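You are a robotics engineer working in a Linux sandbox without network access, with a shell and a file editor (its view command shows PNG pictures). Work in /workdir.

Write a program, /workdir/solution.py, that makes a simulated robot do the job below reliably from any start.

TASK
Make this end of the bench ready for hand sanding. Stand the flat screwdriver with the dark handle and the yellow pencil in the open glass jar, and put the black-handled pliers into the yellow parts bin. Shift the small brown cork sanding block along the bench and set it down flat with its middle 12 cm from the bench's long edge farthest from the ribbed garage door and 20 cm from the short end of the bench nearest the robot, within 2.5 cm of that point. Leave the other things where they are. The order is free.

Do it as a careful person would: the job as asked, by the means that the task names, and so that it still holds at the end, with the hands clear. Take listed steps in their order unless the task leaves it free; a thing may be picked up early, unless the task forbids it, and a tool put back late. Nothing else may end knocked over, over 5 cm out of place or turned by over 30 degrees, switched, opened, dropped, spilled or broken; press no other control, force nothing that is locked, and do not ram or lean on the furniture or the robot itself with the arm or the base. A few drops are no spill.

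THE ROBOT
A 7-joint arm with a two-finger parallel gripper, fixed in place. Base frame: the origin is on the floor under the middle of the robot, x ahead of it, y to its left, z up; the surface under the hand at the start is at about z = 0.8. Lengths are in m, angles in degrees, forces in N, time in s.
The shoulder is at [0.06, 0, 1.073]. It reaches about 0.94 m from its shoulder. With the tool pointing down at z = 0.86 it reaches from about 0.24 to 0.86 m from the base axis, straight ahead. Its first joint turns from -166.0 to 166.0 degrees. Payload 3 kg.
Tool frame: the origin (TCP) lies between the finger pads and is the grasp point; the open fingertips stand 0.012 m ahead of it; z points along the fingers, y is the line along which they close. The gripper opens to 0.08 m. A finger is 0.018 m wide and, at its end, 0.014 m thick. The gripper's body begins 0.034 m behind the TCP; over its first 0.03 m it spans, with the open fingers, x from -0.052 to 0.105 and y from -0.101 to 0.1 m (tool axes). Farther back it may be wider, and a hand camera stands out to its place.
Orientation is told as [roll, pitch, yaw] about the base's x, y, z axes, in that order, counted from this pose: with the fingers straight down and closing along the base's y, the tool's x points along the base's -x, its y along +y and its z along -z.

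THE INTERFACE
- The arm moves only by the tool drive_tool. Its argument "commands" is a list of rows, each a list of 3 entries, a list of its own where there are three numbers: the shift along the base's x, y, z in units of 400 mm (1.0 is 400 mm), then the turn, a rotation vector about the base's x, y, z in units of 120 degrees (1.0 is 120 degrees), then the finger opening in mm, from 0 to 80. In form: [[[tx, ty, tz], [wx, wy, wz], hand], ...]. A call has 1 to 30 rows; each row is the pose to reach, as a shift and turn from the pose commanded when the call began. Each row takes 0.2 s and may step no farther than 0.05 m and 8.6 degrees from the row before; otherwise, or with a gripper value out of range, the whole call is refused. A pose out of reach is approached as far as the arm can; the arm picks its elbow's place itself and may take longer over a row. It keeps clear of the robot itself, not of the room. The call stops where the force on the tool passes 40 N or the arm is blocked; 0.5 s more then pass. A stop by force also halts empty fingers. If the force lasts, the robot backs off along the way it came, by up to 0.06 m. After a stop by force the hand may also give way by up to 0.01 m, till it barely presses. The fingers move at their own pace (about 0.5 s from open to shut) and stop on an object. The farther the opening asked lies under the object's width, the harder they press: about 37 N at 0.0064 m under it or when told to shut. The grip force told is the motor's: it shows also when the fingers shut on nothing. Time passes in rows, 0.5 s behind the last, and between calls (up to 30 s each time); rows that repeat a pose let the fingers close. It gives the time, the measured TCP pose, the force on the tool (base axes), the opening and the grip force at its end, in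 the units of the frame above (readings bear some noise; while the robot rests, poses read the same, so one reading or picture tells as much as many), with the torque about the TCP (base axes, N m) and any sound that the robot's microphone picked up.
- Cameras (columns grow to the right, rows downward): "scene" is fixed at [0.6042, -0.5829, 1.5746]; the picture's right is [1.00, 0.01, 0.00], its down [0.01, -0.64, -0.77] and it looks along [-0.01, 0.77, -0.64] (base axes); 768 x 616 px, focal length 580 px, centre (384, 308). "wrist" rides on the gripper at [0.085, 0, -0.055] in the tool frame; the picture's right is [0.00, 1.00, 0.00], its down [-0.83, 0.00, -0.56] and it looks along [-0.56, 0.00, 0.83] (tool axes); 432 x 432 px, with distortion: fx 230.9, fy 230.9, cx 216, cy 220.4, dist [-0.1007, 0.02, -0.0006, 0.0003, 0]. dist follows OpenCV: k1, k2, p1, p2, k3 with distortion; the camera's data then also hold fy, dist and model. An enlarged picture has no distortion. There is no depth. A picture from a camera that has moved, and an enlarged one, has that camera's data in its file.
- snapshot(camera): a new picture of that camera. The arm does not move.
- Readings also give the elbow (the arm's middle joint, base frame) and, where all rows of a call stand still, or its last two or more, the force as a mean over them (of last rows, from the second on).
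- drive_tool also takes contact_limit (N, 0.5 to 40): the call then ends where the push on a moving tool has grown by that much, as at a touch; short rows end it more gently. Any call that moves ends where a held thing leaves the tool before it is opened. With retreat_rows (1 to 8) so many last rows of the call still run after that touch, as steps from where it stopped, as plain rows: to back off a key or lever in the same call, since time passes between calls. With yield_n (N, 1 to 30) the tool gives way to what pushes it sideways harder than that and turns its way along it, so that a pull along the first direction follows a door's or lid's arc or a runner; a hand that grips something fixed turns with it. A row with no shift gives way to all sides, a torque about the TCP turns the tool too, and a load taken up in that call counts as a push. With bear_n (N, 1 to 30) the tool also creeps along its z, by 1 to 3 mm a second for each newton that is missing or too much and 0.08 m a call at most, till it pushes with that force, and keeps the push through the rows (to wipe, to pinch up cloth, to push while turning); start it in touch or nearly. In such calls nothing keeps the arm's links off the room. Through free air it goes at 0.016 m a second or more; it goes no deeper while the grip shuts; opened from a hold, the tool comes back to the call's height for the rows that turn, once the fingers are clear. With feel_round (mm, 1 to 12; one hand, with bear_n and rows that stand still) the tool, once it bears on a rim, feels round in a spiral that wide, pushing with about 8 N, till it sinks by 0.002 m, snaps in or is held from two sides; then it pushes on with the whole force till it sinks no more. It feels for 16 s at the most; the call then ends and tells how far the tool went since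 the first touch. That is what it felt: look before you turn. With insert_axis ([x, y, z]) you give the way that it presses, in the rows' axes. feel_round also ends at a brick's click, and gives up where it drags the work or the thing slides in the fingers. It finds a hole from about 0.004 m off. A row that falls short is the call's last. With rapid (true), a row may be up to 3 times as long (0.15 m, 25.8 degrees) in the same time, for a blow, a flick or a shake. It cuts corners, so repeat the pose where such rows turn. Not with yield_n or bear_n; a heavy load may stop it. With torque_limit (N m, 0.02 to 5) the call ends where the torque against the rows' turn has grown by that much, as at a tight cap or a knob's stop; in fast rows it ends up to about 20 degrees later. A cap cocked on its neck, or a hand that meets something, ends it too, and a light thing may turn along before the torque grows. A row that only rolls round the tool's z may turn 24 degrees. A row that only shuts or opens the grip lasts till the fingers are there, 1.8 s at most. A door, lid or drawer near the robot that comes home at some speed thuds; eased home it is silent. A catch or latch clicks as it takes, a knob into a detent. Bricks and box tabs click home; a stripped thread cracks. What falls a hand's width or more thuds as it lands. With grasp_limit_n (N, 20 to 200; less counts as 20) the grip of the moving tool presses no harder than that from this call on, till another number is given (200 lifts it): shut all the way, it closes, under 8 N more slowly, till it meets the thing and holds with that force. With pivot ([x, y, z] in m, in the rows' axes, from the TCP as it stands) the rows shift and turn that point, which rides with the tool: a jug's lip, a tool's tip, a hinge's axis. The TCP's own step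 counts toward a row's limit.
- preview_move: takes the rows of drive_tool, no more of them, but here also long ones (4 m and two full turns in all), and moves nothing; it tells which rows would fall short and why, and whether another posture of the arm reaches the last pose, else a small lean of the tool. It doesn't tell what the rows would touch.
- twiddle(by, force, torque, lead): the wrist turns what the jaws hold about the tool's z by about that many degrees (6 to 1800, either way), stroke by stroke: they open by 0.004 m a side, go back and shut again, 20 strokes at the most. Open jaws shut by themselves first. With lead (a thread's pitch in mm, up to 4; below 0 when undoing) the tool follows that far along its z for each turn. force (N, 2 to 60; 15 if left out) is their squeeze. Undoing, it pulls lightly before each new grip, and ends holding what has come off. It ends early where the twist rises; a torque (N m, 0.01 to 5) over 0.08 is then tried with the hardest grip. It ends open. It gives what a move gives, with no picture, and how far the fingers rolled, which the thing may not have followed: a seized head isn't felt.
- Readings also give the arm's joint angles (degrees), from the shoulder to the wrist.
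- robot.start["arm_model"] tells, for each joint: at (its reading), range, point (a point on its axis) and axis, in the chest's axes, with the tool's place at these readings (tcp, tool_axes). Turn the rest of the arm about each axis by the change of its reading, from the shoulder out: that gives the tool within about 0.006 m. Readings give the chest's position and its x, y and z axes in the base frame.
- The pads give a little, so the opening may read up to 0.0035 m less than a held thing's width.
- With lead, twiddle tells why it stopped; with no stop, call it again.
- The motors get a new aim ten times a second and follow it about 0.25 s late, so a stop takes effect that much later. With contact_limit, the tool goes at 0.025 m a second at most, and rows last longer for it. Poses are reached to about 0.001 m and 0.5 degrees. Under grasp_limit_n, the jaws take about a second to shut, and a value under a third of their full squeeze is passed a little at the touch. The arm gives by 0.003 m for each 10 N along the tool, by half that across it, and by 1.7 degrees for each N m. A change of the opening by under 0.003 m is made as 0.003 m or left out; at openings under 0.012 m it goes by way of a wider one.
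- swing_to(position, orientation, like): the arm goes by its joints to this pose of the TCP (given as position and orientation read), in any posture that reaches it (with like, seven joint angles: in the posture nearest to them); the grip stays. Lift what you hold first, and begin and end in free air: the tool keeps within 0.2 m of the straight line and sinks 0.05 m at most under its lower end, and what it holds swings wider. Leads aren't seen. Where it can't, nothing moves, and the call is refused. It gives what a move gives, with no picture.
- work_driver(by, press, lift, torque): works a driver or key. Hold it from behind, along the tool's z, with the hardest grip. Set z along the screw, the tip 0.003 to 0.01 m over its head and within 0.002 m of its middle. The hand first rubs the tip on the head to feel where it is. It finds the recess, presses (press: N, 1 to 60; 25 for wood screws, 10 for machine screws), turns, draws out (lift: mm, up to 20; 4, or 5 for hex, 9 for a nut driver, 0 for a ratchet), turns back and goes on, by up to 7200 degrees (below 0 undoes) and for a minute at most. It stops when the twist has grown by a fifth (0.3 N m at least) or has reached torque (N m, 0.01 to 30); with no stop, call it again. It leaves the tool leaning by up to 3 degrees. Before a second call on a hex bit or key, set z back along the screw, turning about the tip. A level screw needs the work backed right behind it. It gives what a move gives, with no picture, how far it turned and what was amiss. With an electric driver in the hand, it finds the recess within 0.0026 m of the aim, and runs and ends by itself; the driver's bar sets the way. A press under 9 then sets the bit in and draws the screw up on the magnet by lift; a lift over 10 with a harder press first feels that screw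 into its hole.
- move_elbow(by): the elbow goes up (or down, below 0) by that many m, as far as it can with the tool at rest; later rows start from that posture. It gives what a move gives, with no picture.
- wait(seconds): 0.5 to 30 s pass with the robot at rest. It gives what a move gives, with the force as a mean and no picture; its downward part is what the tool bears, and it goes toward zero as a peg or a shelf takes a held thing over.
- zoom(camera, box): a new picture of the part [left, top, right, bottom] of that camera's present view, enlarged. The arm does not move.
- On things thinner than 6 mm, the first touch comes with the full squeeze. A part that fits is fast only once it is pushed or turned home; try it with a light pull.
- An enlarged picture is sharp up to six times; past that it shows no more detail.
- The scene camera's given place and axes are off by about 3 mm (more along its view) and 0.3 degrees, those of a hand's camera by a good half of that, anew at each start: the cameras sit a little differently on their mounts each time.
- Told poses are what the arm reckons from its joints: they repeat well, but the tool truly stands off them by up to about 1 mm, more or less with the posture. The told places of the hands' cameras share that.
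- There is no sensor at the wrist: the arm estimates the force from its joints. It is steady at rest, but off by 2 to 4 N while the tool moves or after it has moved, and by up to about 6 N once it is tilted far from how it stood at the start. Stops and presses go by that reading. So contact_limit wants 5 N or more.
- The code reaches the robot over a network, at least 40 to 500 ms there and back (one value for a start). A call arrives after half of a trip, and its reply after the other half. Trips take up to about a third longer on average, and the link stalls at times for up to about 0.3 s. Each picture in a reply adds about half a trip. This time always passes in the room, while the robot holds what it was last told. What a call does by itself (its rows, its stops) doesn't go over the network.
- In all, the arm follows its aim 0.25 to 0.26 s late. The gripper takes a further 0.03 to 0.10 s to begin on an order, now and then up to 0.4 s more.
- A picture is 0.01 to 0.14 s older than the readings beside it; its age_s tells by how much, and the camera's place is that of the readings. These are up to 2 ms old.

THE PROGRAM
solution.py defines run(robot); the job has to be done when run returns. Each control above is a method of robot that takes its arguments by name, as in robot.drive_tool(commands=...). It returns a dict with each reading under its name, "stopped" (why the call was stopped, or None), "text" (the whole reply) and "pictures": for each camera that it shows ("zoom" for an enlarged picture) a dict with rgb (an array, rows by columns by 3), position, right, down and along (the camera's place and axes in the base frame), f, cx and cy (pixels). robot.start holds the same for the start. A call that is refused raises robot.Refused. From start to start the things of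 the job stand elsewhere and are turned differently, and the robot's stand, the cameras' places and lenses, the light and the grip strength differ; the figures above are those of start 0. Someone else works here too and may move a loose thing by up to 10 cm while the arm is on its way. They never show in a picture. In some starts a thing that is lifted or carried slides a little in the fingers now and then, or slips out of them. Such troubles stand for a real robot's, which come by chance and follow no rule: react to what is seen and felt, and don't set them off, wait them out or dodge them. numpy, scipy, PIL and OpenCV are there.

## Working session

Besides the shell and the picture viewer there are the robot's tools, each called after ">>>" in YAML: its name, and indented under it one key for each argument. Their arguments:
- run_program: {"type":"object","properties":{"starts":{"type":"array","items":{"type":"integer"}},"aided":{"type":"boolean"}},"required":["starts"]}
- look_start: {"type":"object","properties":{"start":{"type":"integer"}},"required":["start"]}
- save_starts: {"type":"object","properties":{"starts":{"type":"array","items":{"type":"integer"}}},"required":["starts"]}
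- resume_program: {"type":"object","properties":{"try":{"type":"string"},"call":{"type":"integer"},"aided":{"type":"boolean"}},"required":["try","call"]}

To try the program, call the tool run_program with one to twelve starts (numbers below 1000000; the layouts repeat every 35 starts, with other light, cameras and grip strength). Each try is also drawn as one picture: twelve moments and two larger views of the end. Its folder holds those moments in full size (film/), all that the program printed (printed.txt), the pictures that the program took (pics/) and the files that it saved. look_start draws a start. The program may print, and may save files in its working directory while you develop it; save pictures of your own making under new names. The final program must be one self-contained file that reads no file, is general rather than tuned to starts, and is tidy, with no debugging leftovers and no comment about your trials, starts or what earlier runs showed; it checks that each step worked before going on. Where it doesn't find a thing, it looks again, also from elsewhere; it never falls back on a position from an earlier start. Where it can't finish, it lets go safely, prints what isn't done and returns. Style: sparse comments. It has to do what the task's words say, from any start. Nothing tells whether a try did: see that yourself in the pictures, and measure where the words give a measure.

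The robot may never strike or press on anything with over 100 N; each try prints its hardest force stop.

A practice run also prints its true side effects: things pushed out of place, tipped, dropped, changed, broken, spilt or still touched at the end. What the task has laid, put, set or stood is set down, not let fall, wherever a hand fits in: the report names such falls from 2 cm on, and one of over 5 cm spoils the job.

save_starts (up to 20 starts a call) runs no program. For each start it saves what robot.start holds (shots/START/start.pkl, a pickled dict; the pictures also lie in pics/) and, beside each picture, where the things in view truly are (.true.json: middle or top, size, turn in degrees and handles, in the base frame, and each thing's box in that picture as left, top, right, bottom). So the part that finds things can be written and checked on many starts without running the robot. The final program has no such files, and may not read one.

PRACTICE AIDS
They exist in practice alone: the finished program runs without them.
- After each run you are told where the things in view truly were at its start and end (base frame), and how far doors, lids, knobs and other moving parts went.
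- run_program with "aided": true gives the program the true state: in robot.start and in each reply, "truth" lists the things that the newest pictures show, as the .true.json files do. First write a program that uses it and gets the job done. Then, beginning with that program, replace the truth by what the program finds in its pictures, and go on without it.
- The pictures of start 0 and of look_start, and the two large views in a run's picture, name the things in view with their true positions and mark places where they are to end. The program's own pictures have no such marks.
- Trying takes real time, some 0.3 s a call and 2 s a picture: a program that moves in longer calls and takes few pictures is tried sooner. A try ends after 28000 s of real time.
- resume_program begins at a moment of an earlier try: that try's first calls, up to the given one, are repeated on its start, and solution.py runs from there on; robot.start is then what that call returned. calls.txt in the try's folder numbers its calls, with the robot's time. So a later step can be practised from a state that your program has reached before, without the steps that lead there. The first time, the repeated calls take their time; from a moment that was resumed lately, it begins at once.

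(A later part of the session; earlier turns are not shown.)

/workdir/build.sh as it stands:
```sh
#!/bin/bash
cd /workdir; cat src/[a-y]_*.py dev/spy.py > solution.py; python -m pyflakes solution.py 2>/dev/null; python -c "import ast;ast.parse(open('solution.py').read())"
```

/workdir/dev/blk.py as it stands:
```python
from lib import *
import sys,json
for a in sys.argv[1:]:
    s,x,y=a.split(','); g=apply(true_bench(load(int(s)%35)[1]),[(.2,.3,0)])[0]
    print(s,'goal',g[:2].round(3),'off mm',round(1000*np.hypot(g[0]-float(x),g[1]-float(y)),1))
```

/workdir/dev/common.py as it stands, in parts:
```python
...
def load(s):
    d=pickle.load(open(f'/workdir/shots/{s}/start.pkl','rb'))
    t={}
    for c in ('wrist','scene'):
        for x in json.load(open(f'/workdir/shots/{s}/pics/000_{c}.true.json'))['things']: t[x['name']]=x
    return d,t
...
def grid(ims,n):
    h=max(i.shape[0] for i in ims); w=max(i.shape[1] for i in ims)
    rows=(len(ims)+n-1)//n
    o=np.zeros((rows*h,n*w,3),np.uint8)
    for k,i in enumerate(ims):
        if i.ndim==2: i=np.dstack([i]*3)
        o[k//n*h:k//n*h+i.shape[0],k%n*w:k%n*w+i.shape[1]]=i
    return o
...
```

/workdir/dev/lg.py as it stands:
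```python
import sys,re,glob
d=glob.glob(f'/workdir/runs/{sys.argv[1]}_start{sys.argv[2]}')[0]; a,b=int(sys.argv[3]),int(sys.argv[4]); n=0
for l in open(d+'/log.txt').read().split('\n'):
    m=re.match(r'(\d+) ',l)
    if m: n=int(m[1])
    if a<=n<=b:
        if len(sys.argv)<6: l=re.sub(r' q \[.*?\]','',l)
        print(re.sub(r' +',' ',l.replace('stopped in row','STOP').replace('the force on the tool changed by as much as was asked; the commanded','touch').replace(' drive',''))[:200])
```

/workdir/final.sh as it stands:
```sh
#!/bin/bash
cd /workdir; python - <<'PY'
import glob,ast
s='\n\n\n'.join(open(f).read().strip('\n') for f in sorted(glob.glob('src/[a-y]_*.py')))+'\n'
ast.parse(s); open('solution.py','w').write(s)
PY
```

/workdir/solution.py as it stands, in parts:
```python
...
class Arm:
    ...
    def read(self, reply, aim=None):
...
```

```bash
cd /workdir/dev; python blk.py 270,0.353,0.243 271,0.119,0.421 272,0.22,0.421 273,0.21,0.311 274,0.382,0.354 275,0.421,0.277 276,0.07,0.47 277,0.371,-0.128 278,0.07,0.471 279,0.37,-0.128 280,0.6,-0.077 281,0.579,0.422; cat chk.py; python chk.py 084 270,0.67,0.664,0.82 272,0.843,0.521,0.82 274,0.804,0.044,0.82 278,0.68,0.507,0.82; grep -n -iE "force|stop" ../runs/084_start271/calls.txt | cut -c1-200 | head; head -5 ../runs/084_start271/calls.txt | cut -c1-300
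```

```text
270 goal [0.353 0.241] off mm 1.7
271 goal [0.12 0.42] off mm 1.5
272 goal [0.22 0.42] off mm 0.8
273 goal [0.212 0.311] off mm 2.2
274 goal [0.382 0.354] off mm 0.3
275 goal [0.42 0.28] off mm 2.8
276 goal [0.07 0.47] off mm 0.4
277 goal [ 0.37 -0.13] off mm 1.8
278 goal [0.07 0.47] off mm 0.8
279 goal [ 0.37 -0.13] off mm 1.7
280 goal [ 0.601 -0.078] off mm 1.4
281 goal [0.58 0.42] off mm 1.8
"""usage: chk.py RUN start,x,y,z ... : the last pictures that look down into a container at x,y"""
import sys,glob,json,numpy as np,cv2
rows=[]
for a in sys.argv[2:]:
    s,*p=a.split(','); p=np.array(p,float); tiles=[]
    for f in sorted(glob.glob(f'/workdir/runs/{sys.argv[1]}_start{s}/pics/*.png'))[::-1]:
        c=json.load(open(f[:-3]+'json')); c=c.get('camera',c) if isinstance(c.get('camera'),dict) else c
        d=p-np.array(c['position']); z=d@c['along']
        if z<=0: continue
        u=c['cx']+c['f']*(d@c['right'])/z; v=c['cy']+c['f']*(d@c['down'])/z; im=cv2.imread(f); h=c['f']*.13/z
        steep=-d[2]/np.linalg.norm(d)
        if not(20<u<im.shape[1]-20 and 20<v<im.shape[0]*(.62 if 'wrist' in f else .97)) or (p[2]<.85 and steep<.8) or h<45: continue
        k=110/h; t=cv2.warpAffine(im,np.array([[k,0,110-k*u],[0,k,110-k*v]]),(220,220)); t=(255*(t/255)**.7).astype(np.uint8)
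        cv2.putText(t,s+' '+f.split('/')[-1][:-4],(2,12),0,.42,(255,255,0)); tiles.append(t)
        if len(tiles)==5: break
    rows.append(np.hstack(tiles+[np.zeros((220,220,3),np.uint8)]*(5-len(tiles))))
cv2.imwrite('/workdir/v.png',np.vstack(rows))
1 0.2 s snapshot
2 0.6 s snapshot
3 5.8 s drive_tool
4 6.1 s snapshot
5 6.5 s zoom
```

View /workdir/v.png

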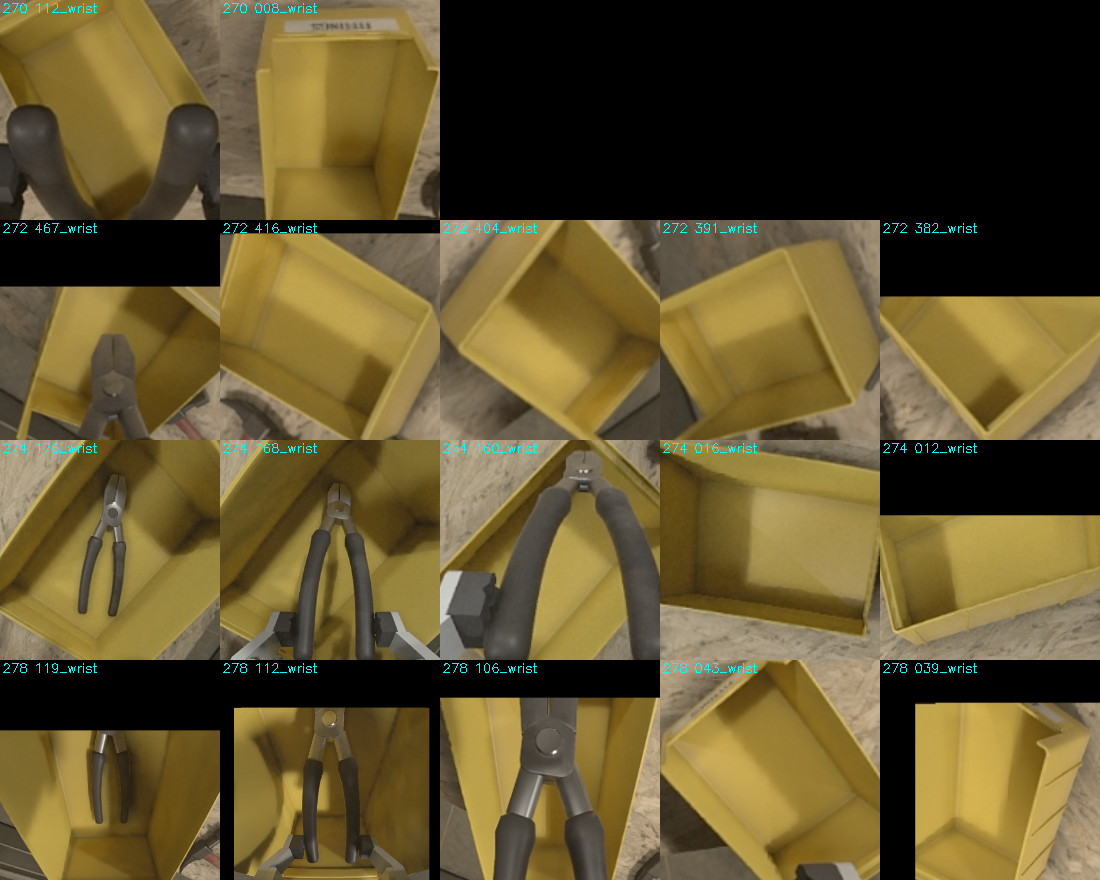

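```bash
cd /workdir/dev && cat > pv.py <<'E'
"""usage: pv.py RUN:START:n1,n2 ... : pictures that a run took"""
import sys,glob,numpy as np,cv2
from common import grid
ims=[]
for a in sys.argv[1:]:
    r,s,ns=a.split(':')
    for n in ns.split(','):
        for f in sorted(glob.glob(f'/workdir/runs/{r}_start{s}/pics/{int(n):03d}_*.png')):
            im=cv2.imread(f); k=min(330/im.shape[0],330/im.shape[1]); im=cv2.resize(im,None,fx=k,fy=k,interpolation=cv2.INTER_AREA); im=(255*(im/255)**.7).astype(np.uint8)
            cv2.putText(im,s+' '+f.split('/')[-1][:-4],(2,12),0,.42,(255,255,0)); ims.append(im)
cv2.imwrite('/workdir/v.png',grid(ims,5))
E
ls ../runs/084_start270/pics/*.png | sed 's/.*\///;s/.png//' | tr '\n' ' ' | grep -oE "1[0-3][0-9]_[a-z]+" | tr '\n' ' '; echo; ls ../runs/084_start272/pics/*.png | sed 's/.*\///;s/.png//' | tail -32 | tr '\n' ' '; tail -25 ../runs/084_start272/calls.txt | tr '\n' ';'; ls ../runs/084_start272/film
```

```text
102_wrist 103_zoom 108_wrist 109_zoom 112_wrist 113_zoom 120_wrist 121_zoom 127_wrist 128_zoom 131_wrist 132_zoom 134_wrist 135_zoom 139_wrist 
436_wrist 437_zoom 446_wrist 447_zoom 449_wrist 450_zoom 452_wrist 453_zoom 457_wrist 458_zoom 464_wrist 465_zoom 467_wrist 468_zoom 473_wrist 474_zoom 481_wrist 482_zoom 483_wrist 484_zoom 487_wrist 488_zoom 490_wrist 491_zoom 494_wrist 495_zoom 501_wrist 502_zoom 504_wrist 505_zoom 513_wrist 514_zoom 443 1245.0 s drive_tool;444 1245.3 s snapshot;445 1245.9 s zoom;446 1249.2 s drive_tool;447 1252.2 s drive_tool;448 1252.6 s snapshot;449 1253.2 s zoom;450 1255.3 s drive_tool;451 1256.8 s drive_tool;452 1261.1 s drive_tool;453 1262.6 s drive_tool;454 1265.2 s drive_tool;455 1265.6 s snapshot;456 1266.1 s zoom;457 1270.6 s drive_tool;458 1271.0 s snapshot;459 1271.5 s zoom;460 1279.2 s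 drive_tool;461 1282.7 s drive_tool;462 1284.4 s drive_tool;463 1286.2 s drive_tool;464 1287.7 s drive_tool;465 1290.2 s drive_tool;466 1290.5 s snapshot;467 1291.1 s zoom;00_0s.png
01_16s.png
02_81s.png
03_112s.png
04_146s.png
05_192s.png
06_328s.png
07_474s.png
08_617s.png
09_803s.png
10_1158s.png
11_1291s.png
```

View /workdir/runs/084_start272/film.png

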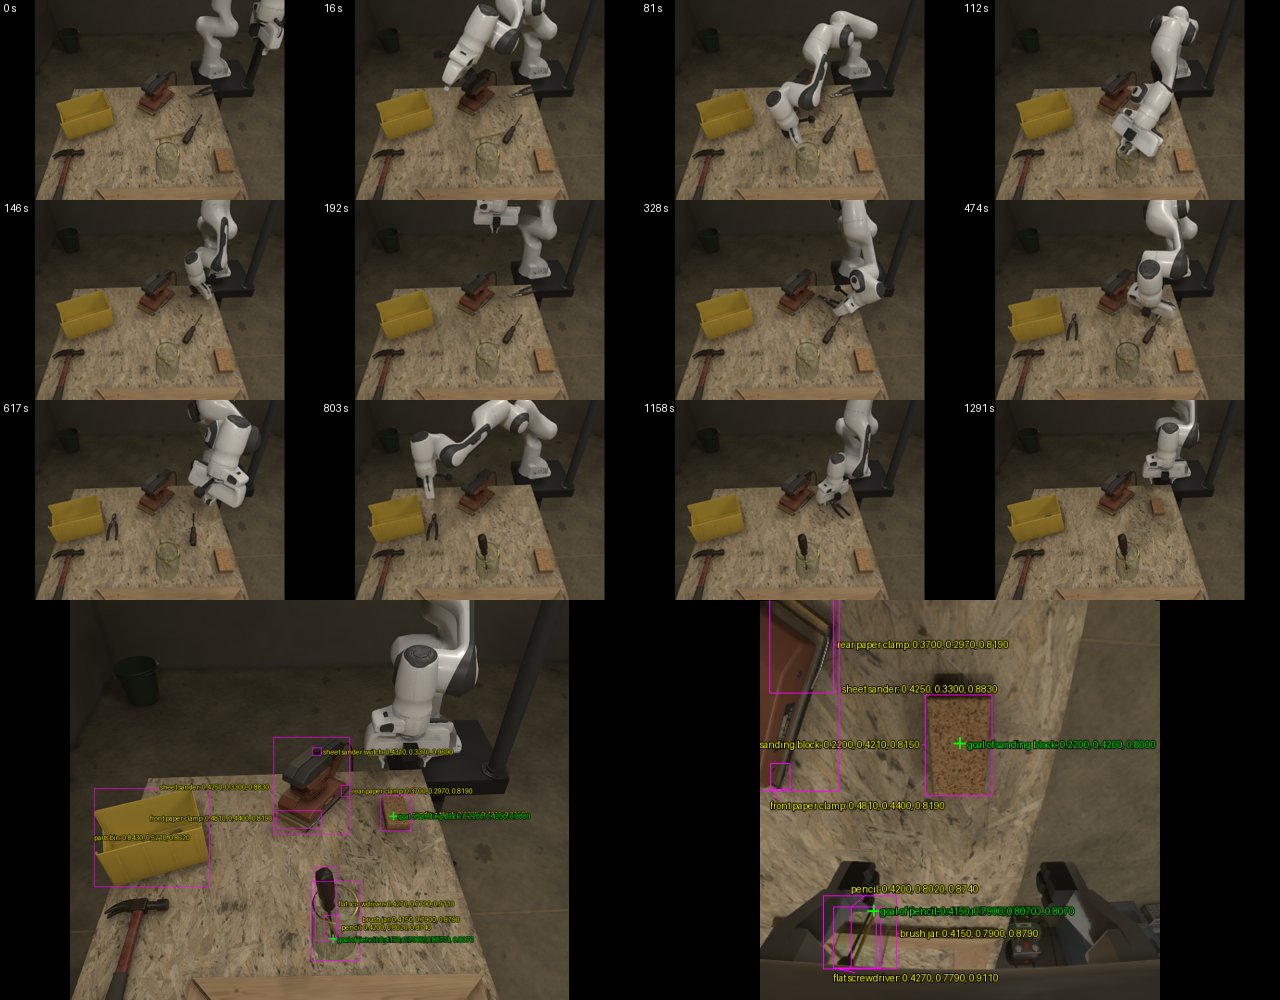

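```bash
cd /workdir/dev && awk '$2>325 && $2<420' ../runs/084_start272/calls.txt | tr '\n' ';' | sed 's/drive_tool/d/g;s/snapshot/snap/g'; echo; ls ../runs/084_start272/pics/*.png | sed 's/.*\///;s/.png//' | awk -F_ '$1>140 && $1<215' | tr '\n' ' '; python pv.py 084:272:473,481,483,482,484 084:270:120,127,128,121,131
```

```text
124 327.5 s d;125 328.6 s d;126 329.0 s snap;127 329.5 s zoom;128 334.4 s d;129 335.9 s d;130 337.7 s d;131 339.2 s d;132 342.5 s d;133 342.9 s snap;134 343.4 s zoom;135 350.2 s d;136 351.9 s d;137 357.9 s d;138 358.3 s snap;139 358.9 s zoom;140 365.0 s d;141 365.4 s snap;142 365.9 s zoom;143 369.8 s d;144 370.2 s snap;145 370.7 s zoom;146 374.7 s d;147 375.1 s snap;148 375.6 s zoom;149 381.8 s d;150 382.1 s snap;151 382.7 s zoom;152 418.1 s d;153 418.5 s snap;154 419.0 s zoom;
144_wrist 145_zoom 147_wrist 148_zoom 153_wrist 154_zoom 160_wrist 161_zoom 166_wrist 167_zoom 169_wrist 170_zoom 173_wrist 174_zoom 176_wrist 177_zoom 179_wrist 180_zoom 183_wrist 184_zoom 186_wrist 187_zoom 189_wrist 190_zoom 192_wrist 193_zoom 195_wrist 196_zoom 199_wrist 200_zoom 202_wrist 203_zoom 206_wrist 207_zoom 211_wrist 212_zoom 
```

View /workdir/v.png

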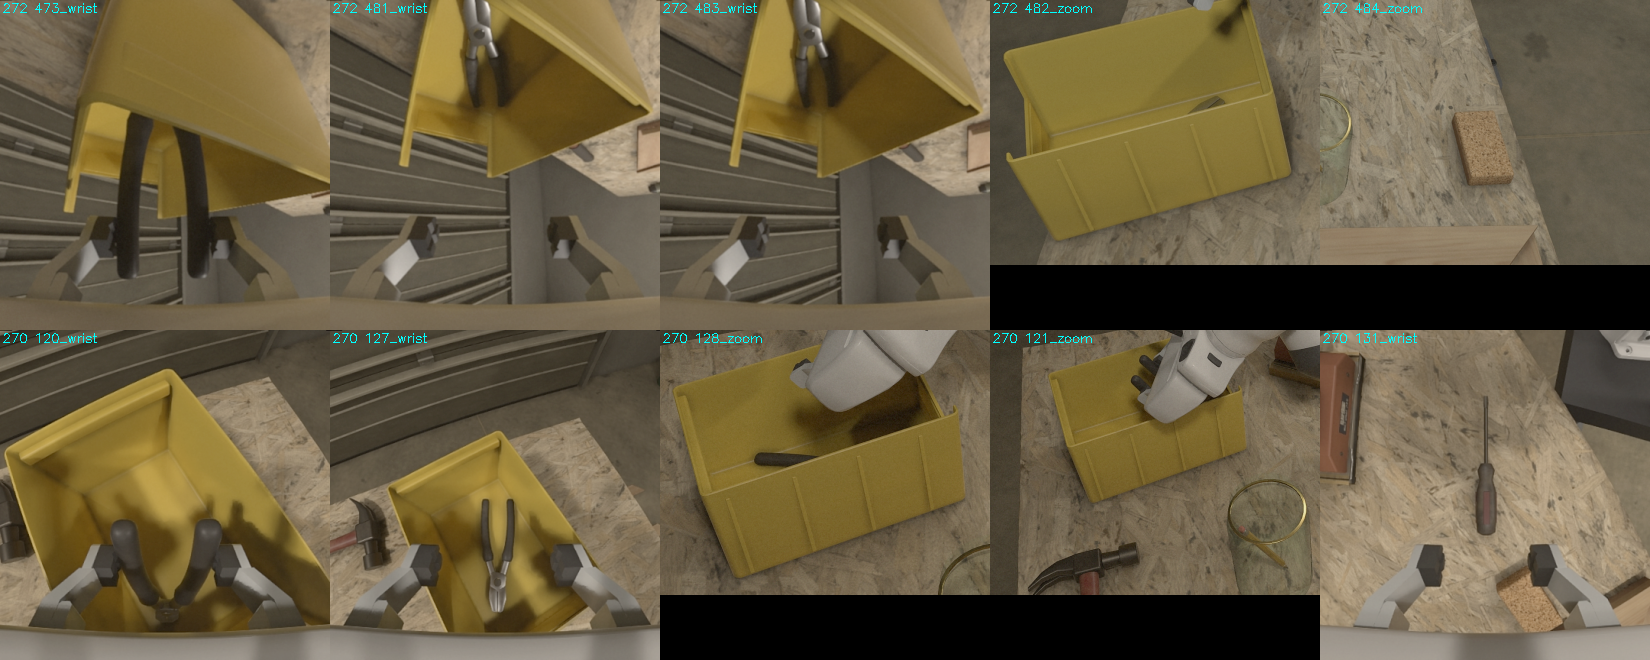

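```bash
cd /workdir && ./build.sh; cat src/b_arm.py | sed -n 75,181p
```

```text
                + 0.2 * q[:, 4] ** 2 + 0.2 * q[:, 2] ** 2)
        reached = (distance < 0.001) & (angle < 0.01) & (np.delete(room, 3, 1).min(1) > 6)
        return q, np.where(reached, cost, np.inf)

    def solids(self, q):
        """Convex hulls round the links, for blanking them out of pictures."""
        tool, points, _ = (a[0] for a in self.forward(q[None]))
        ball = np.vstack([circle(8), circle(8)[:, [0, 2, 1]], circle(8)[:, [2, 0, 1]]])
        knots = [points[1] - 0.33 * UP, points[1], points[3], points[5], points[6], tool[:3, 3] - 0.14 * tool[:3, 2]]
        radii = (0.11, 0.115, 0.115, 0.1, 0.07, 0.055)
        return [np.vstack([knots[k] + radii[k] * ball, knots[k + 1] + radii[k + 1] * ball]) for k in range(5)]

    def links(self, q):
        """Points on the underside of the wrist and forearm."""
        _, points, axes = self.forward(q)
        elbow, wrist, side = points[:, 3], points[:, 5], axes[:, 5]
        balls = [(wrist + k * side, 0.058) for k in (-0.075, 0, 0.075)]
        balls += [(wrist + t * (elbow - wrist) + k * side, 0.05) for t in (0.25, 0.5, 0.8) for k in (-0.06, 0.06)]
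        shell = np.vstack([circle(10), circle(8) * 0.7 - UP * 0.71, -UP])
        return np.concatenate([centre[:, None] + radius * shell for centre, radius in balls], 1)


class Arm:
    def __init__(self, robot):
        self.robot = robot
        self.kinematics = Kinematics(robot.start)
        self.grip = 0.08
        self.read(robot.start)

    def read(self, reply, aim=None):
        orientation = Rotation.from_euler("xyz", reply["orientation"], degrees=True).as_matrix()
        self.pose = frame(orientation @ TOOL_DOWN, reply["position"])
        self.joints = np.radians(reply["joint angles"])
        self.opening = reply["opening"]
        self.aim = self.pose
        if aim is not None and not reply["stopped"] and self.is_at(aim):
            self.aim = aim
        return reply["stopped"]

    def is_at(self, pose):
        distance, angle = apart(self.pose, pose)
        return distance < 0.005 and angle < 0.035

    def rows(self, poses):
        return [[((p[:3, 3] - self.aim[:3, 3]) / 0.4).tolist(), (np.degrees(rotvec(self.aim, p)) / 120).tolist(),
                 float(np.clip(self.grip * 1000, 0, 80))] for p in poses]

    def follow(self, poses, step=0.035, **options):
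        """Drive through the poses; gives the reason if the arm stopped early."""
        path, last = [], self.aim
        for pose in poses:
            distance, angle = apart(last, pose)
            count = int(max(distance / step, angle / np.radians(7))) + 1
            path += [blend(last, pose, (k + 1) / count) for k in range(count)]
            last = pose
        while path:
            part = path[:30]
            part = part[:next((k for k, p in enumerate(part) if apart(self.aim, p)[1] > 2.9), 30)]
            path = path[len(part):]
            stopped = self.read(self.robot.drive_tool(commands=self.rows(part), **options), part[-1])
            if stopped:
                return stopped
            if not self.is_at(part[-1]):
                self.read(self.robot.wait(seconds=0.5), part[-1])
                if not self.is_at(part[-1]):
                    return FELL_SHORT
        return None

    def set_grip(self, opening):
        self.grip = opening
        self.follow([self.aim] * 4)

    def open_on_the_way(self, poses, opening):
        """Drive through a few close poses, opening the fingers half way."""
        rows = self.rows(poses[:len(poses) // 2])
        self.grip = opening
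        self.read(self.robot.drive_tool(commands=rows + self.rows(poses[len(poses) // 2:])))

    def lift_elbow(self, joints):
        """Bring the elbow back up if it has sunk well under where it is in the given posture."""
        planned, now = self.kinematics.forward(np.array([joints, self.joints]))[1][:, 3, 2]
        if now < planned - 0.04:
            self.read(self.robot.move_elbow(by=float(planned - now)), self.aim)

    def swing(self, pose, joints):
        angles = Rotation.from_matrix(pose[:3, :3] @ TOOL_DOWN).as_euler("xyz", degrees=True)
        try:
            reply = self.robot.swing_to(position=pose[:3, 3].tolist(), orientation=angles.tolist(),
                                        like=np.degrees(joints).tolist())
        except self.robot.Refused as refusal:
            return str(refusal)
        return self.read(reply, pose) or (None if self.is_at(pose) else FELL_SHORT)

    def is_wound_up(self):
        """Whether the hand is high and the elbow far back and to one side, where the robot's own body may trap it."""
        return self.pose[2, 3] > BENCH_Z + 0.3 and self.joints[1] < -0.6 and abs(self.joints[2]) > 0.6

    def unwind(self, pose):
        """Swing to a pose in the usual posture; if there is no way, first open the elbow, then stand the arm up."""
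        goal = self.kinematics.solve(pose[None])[0][0]
        for elbow, lean in ((50, 1), (25, 0)):
            if self.swing(pose, goal) is None:
                return
            q = self.joints * [1, lean, 1, 1, 1, 1, 1]
            q[3] = np.radians(elbow)
            self.swing(self.kinematics.forward(q[None])[0][0], q)
        self.swing(pose, goal)
```

>>> run_program:
  starts: [271,278]
  aided: true

```text
start 271: the program ran to its end; ended at 437 s after 199 calls; force stops 0; side effects: none; picture: runs/085_start271/film.png
truly, at the start (base frame, m): flat screwdriver middle [0.164, 0.569, 0.813], turned -123.0 degrees; brush jar middle [0.371, 0.764, 0.879], turned -33.0 degrees; pencil middle [0.289, 0.609, 0.804], turned -77.0 degrees; pliers middle [0.146, 0.343, 0.808], turned 90.0 degrees; parts bin middle [0.737, 0.528, 0.862], turned -121.0 degrees; sanding block middle [0.191, 0.778, 0.815], turned -90.0 degrees; sheet sander switch middle [0.331, 0.337, 0.969], slid to 0.0 (shut 0.0, open 0.01)
truly, at the end (base frame, m): flat screwdriver middle [0.373, 0.764, 0.904], turned 1.0 degrees; brush jar middle [0.371, 0.764, 0.879], turned -33.0 degrees; pencil middle [0.376, 0.771, 0.873], turned -23.0 degrees; pliers middle [0.759, 0.527, 0.812], turned 179.0 degrees; parts bin middle [0.737, 0.528, 0.862], turned -121.0 degrees; sanding block middle [0.12, 0.421, 0.815], turned 75.0 degrees; sheet sander switch middle [0.331, 0.337, 0.969], slid to 0.0 (shut 0.0, open 0.01); rear paper clamp middle [0.27, 0.297, 0.819], turned to -0.0 degrees (shut 0.0, open 70.0); sheet sander middle [0.325, 0.33, 0.883], turned 52.0 degrees; front paper clamp middle [0.381, 0.44, 0.819], turned to -0.0 degrees (shut 0.0, open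 70.0)
truly, parts that move: sheet sander switch slides from 0 (shut) to 10 (open) mm: 0 at the start, 0 to 0 on the way, 0 at the end; front paper clamp turns from 0 (shut) to 70 (open) degrees: -0 at the start, -0 to -0 on the way, -0 at the end; rear paper clamp turns from 0 (shut) to 70 (open) degrees: -0 at the start, -0 to -0 on the way, -0 at the end

start 278: the program ran to its end; ended at 337 s after 166 calls; force stops 0; side effects: none; picture: runs/085_start278/film.png
truly, at the start (base frame, m): flat screwdriver middle [0.114, 0.619, 0.813], turned -123.0 degrees; brush jar middle [0.459, 0.831, 0.879], turned 51.0 degrees; pencil middle [0.239, 0.659, 0.804], turned -77.0 degrees; pliers middle [0.049, 0.333, 0.808], turned -63.0 degrees; parts bin middle [0.681, 0.508, 0.862], turned -58.0 degrees; sanding block middle [0.115, 0.836, 0.815], turned -90.0 degrees; sheet sander switch middle [0.281, 0.387, 0.969], slid to 0.0 (shut 0.0, open 0.01); sheet sander middle [0.275, 0.38, 0.883], turned 52.0 degrees
truly, at the end (base frame, m): flat screwdriver middle [0.444, 0.825, 0.911], turned 34.0 degrees; brush jar middle [0.459, 0.831, 0.879], turned 51.0 degrees; pencil middle [0.47, 0.841, 0.875], turned -26.0 degrees; parts bin middle [0.68, 0.507, 0.862], turned -58.0 degrees; sanding block middle [0.069, 0.471, 0.815], turned 90.0 degrees; sheet sander switch middle [0.281, 0.387, 0.969], slid to 0.0 (shut 0.0, open 0.01); rear paper clamp middle [0.22, 0.347, 0.819], turned to -0.0 degrees (shut 0.0, open 70.0); sheet sander middle [0.275, 0.38, 0.883], turned 52.0 degrees; front paper clamp middle [0.331, 0.49, 0.819], turned to -0.0 degrees (shut 0.0, open 70.0)
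truly, parts that move: sheet sander switch slides from 0 (shut) to 10 (open) mm: 0 at the start, 0 to 0 on the way, 0 at the end; front paper clamp turns from 0 (shut) to 70 (open) degrees: -0 at the start, -0 to -0 on the way, -0 at the end; rear paper clamp turns from 0 (shut) to 70 (open) degrees: -0 at the start, -0 to -0 on the way, -0 at the end
pencil: cannot see the pencil in the jar
```

```bash
cd /workdir/dev && python lg.py 085 278 26 64 | cut -c1-130 | grep -vE "see (bin|sander|block|pliers|screw)" | head -50; cat > calls.py <<'E'
import sys,glob,json,numpy as np,os
d=glob.glob(f'/workdir/runs/{sys.argv[1]}_start{sys.argv[2]}')[0]
o=[]
for f in sorted(glob.glob(d+'/pics/*wrist.json')):
    c=json.load(open(f)); c=c.get('camera',c) if isinstance(c.get('camera'),dict) else c
    o.append(f.split('/')[-1][:3]+':'+str(np.round(c['position'],2).tolist()).replace(' ',''))
print(' '.join(o))
E
python calls.py 084 271; cat ../runs/084_start271/calls.txt | awk '{printf "%s:%s%s ",$1,$2,substr($4,1,2)}' | cut -c1-1500
```

```text
28 65.2 [0.083, 0.436, 1.204] F 0.3 op 0.0801 
31 70.9 [0.434, 0.615, 1.184] F 0.4 op 0.0801 
34 76.7 [0.588, 0.39, 1.145] F -0.2 op 0.0801 
 see jar [0.461 0.831 0.8 ] 90 err [ 2. -0.] [0.56]
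 see pencil [0.241 0.66 0.804] -167 err [2. 1.] [0.53]
== take pencil cpu 36
37 100.7 [0.356, 0.618, 1.028] F -1.2 op 0.0264 
38 102.6 [0.3, 0.672, 0.994] F 0.8 op 0.0264 
 see pencil [0.238 0.659 0.804] -167 err [-1. -0.] [0.57]
41 109.1 [0.3, 0.673, 0.874] F -2.5 op 0.0264 
 see pencil [0.241 0.659 0.804] -167 err [2. 0.] [0.48]
44 112.6 [0.3, 0.673, 0.827] F 1.3 op 0.0264 
45 117.1 [0.3, 0.673, 0.814] F 3.1 op 0.0262 STOP 19: touch po 
46 117.9 [0.3, 0.673, 0.816] F 2.6 op 0.0264 
 see pencil [0.24 0.659 0.804] -167 err [1. 0.] [0.39]
49 120.3 [0.3, 0.673, 0.816] F 3.9 op 0.0058 
50 121.7 [0.3, 0.673, 0.834] F 0.4 op 0.0058 pencil t90 inhand [-55. -1. 33.] 
51 124.1 [0.3, 0.673, 0.996] F -1.1 op 0.0058 pencil t90 inhand [-55. -0. 33.] 
 hold pencil [-52. -0. 32.] 160 -> [-52. -0. 32.] 160
== put_in cpu 40
54 128.6 [0.462, 0.832, 1.115] F 0.4 op 0.0058 pencil t174 inhand [-55. -1. 33.] 
 see jar [0.461 0.831 0.8 ] 90 err [ 2. -0.] [0.57]
 hold pencil [-52. -0. 32.] 160 -> [-52. -0. 32.] 160
57 131.3 [0.462, 0.832, 1.082] F 1.1 op 0.0058 pencil t174 inhand [-54. -0. 33.] 
58 137.9 [0.457, 0.826, 1.024] F 1.5 op 0.0058 pencil t174 inhand [-54. -1. 34.] 
59 144.6 [0.455, 0.822, 0.966] F 1.7 op 0.0058 pencil t174 inhand [-54. -1. 33.] 
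60 145.4 [0.455, 0.823, 0.965] F 2.0 op 0.0058 pencil t174 inhand [-54. -1. 33.] 
 put pencil: cost 0 left 0.001
 see jar [0.46 0.831 0.8 ] 90 err [ 1. -0.] [0.4]
 hold pencil [-52. -0. 32.] 160 -> [-52. -0. 32.] 160
 MOVED pencil [0.458, 0.828, 0.902] [0.469, 0.842, 0.875] -26.0 -25.0 tilt 163
63 147.7 [0.456, 0.823, 0.964] F 3.0 op 0.0138 
64 148.9 [0.455, 0.823, 0.981] F 0.3 op 0.0138 
000:[-0.1,0.41,1.25] 002:[-0.1,0.41,1.25] 005:[0.19,0.65,1.21] 008:[0.21,0.39,1.22] 012:[0.49,0.59,1.25] 015:[0.59,0.39,1.28] 019:[0.59,0.34,1.22] 023:[0.03,0.47,1.22] 026:[0.2,0.58,1.08] 030:[0.2,0.58,0.96] 036:[0.2,0.58,0.9] 042:[0.2,0.59,1.08] 047:[0.28,0.43,1.07] 057:[0.28,0.43,1.08] 061:[0.16,0.47,1.09] 065:[0.16,0.47,0.97] 071:[0.16,0.47,0.91] 077:[0.16,0.47,1.09] 082:[0.34,0.69,1.12] 090:[0.33,0.68,0.95] 095:[0.33,0.68,1.0] 098:[0.32,0.63,1.19] 104:[0.34,0.69,1.21] 107:[0.19,0.68,1.28] 110:[0.19,0.35,1.28] 114:[0.48,0.56,1.19] 117:[0.57,0.35,1.22] 119:[0.57,0.35,1.22] 123:[0.14,0.3,1.05] 127:[0.14,0.3,0.93] 132:[0.14,0.3,0.87] 138:[0.14,0.3,1.14] 141:[0.18,0.45,1.14] 150:[0.18,0.45,1.05] 154:[0.24,0.55,1.02] 157:[0.24,0.55,0.91] 163:[0.24,0.55,0.85] 168:[0.24,0.55,1.12] 173:[0.76,0.52,1.2] 179:[0.78,0.52,1.02] 187:[0.77,0.52,1.09] 190:[0.18,0.59,1.09] 194:[0.18,0.59,0.97] 198:[0.18,0.59,0.91] 203:[0.18,0.59,1.09] 206:[0.38,0.7,1.14] 215:[0.39,0.69,0.96] 220:[0.38,0.69,1.06] 222:[0.38,0.69,1.06] 225:[0.19,0.68,1.09] 228:[0.19,0.68,0.91] 233:[0.19,0.68,0.85] 238:[0.19,0.68,1.09] 241:[0.14,0.51,1.03] 251:[0.14,0.52,1.03]
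1:0.2sn 2:0.6sn 3:5.8dr 4:6.1sn 5:6.5zo 6:10.0dr 7:10.3sn 8:10.7zo 9:14.7dr 10:15.0sn 11:15.4zo 12:18.6dr 13:18.9sn 14:19.4zo 15:25.4dr 16:25.7sn 17:32.7dr 18:35.3dr 19:35.5sn 20:63.6dr 21:63.9sn 22:64.3zo 23:70.4dr 24:70.7sn 25:71.1zo 26:74.4dr 27:80.3dr 28:81.3dr 29:81.5sn 30:82.0zo 31:84.2dr 32:85.7dr 33:88.3dr 34:88.5sn 35:88.9zo 36:96.3dr 37:98.9dr 38:99.2sn 39:99.7zo 40:107.4dr 41:110.7dr 42:112.3dr 43:114.2dr 44:115.6dr 45:118.0dr 46:118.2sn 47:118.7zo 48:124.3dr 49:124.5sn 50:124.9zo 51:131.2dr 52:131.5sn 53:131.9zo 54:135.3dr 55:140.2dr 56:141.1dr 57:141.4sn 58:141.8zo 59:145.0dr 60:146.4dr 61:149.0dr 62:149.3sn 63:149.7zo 64:157.0dr 65:158.4dr 66:158.7sn 67:159.1zo 68:161.6dr 69:168.4dr 70:175.2dr 71:178.4dr 72:178.7sn 73:179.1zo 74:181.2dr 75:182.7dr 76:183.9dr 77:184.2sn 78:184.6zo 79:187.7dr 80:188.0sn 81:188.4zo 82:195.8dr 83:198.0dr 84:198.2sn 85:198.7zo 86:202.1dr 87:202.4sn 88:202.8zo 89:206.7dr 90:206.9sn 91:207.4zo 92:211.8dr 93:212.2sn 94:212.6zo 95:219.7dr 96:219.9sn 97:220.3zo 98:238.5sn 99:238.9zo 100:248.4dr 101:248.7sn 102:249.2zo 103:255.4dr 104:255.7sn 105:256.1zo 106:261.4dr 107:265.6dr 108:266.6dr 109:267.0sn 110:267.4zo 111:271.6dr 112:273.2dr 113:276.6dr 114:276.9sn 115:277.3zo 116:283.4dr 117:283.7sn 118:284.1zo 119:295.3dr 120:298.7dr 121:300.3dr 122:302.3dr 123:303.7dr 124:306.2dr 125:306.6sn 126:307.0zo 127:313.0dr 128:313.3sn 129:313.7zo 130:321.3dr 131:321.6sn 132:322.1zo 133:326.5dr 134:331.4dr 135:332.3dr 136:332.6sn 137:333.0zo 138:335.
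```

```bash
cd /workdir; diff -r src /tmp/src_084 && echo same; ./final.sh; diff solution.py /tmp/solution_084.py && echo identical; wc -l solution.py; python -c "import ast;ast.parse(open('solution.py').read())"; grep -n "open(\|pickle\|truth\|spy" solution.py | head
```

```text
same
identical
2053 solution.py
1335:            pose = max([pose] + [self.fit_open(pose, spread) for spread in SPREADS[1:]], key=self.likeness)
1338:    def fit_open(self, pose, spread):
```

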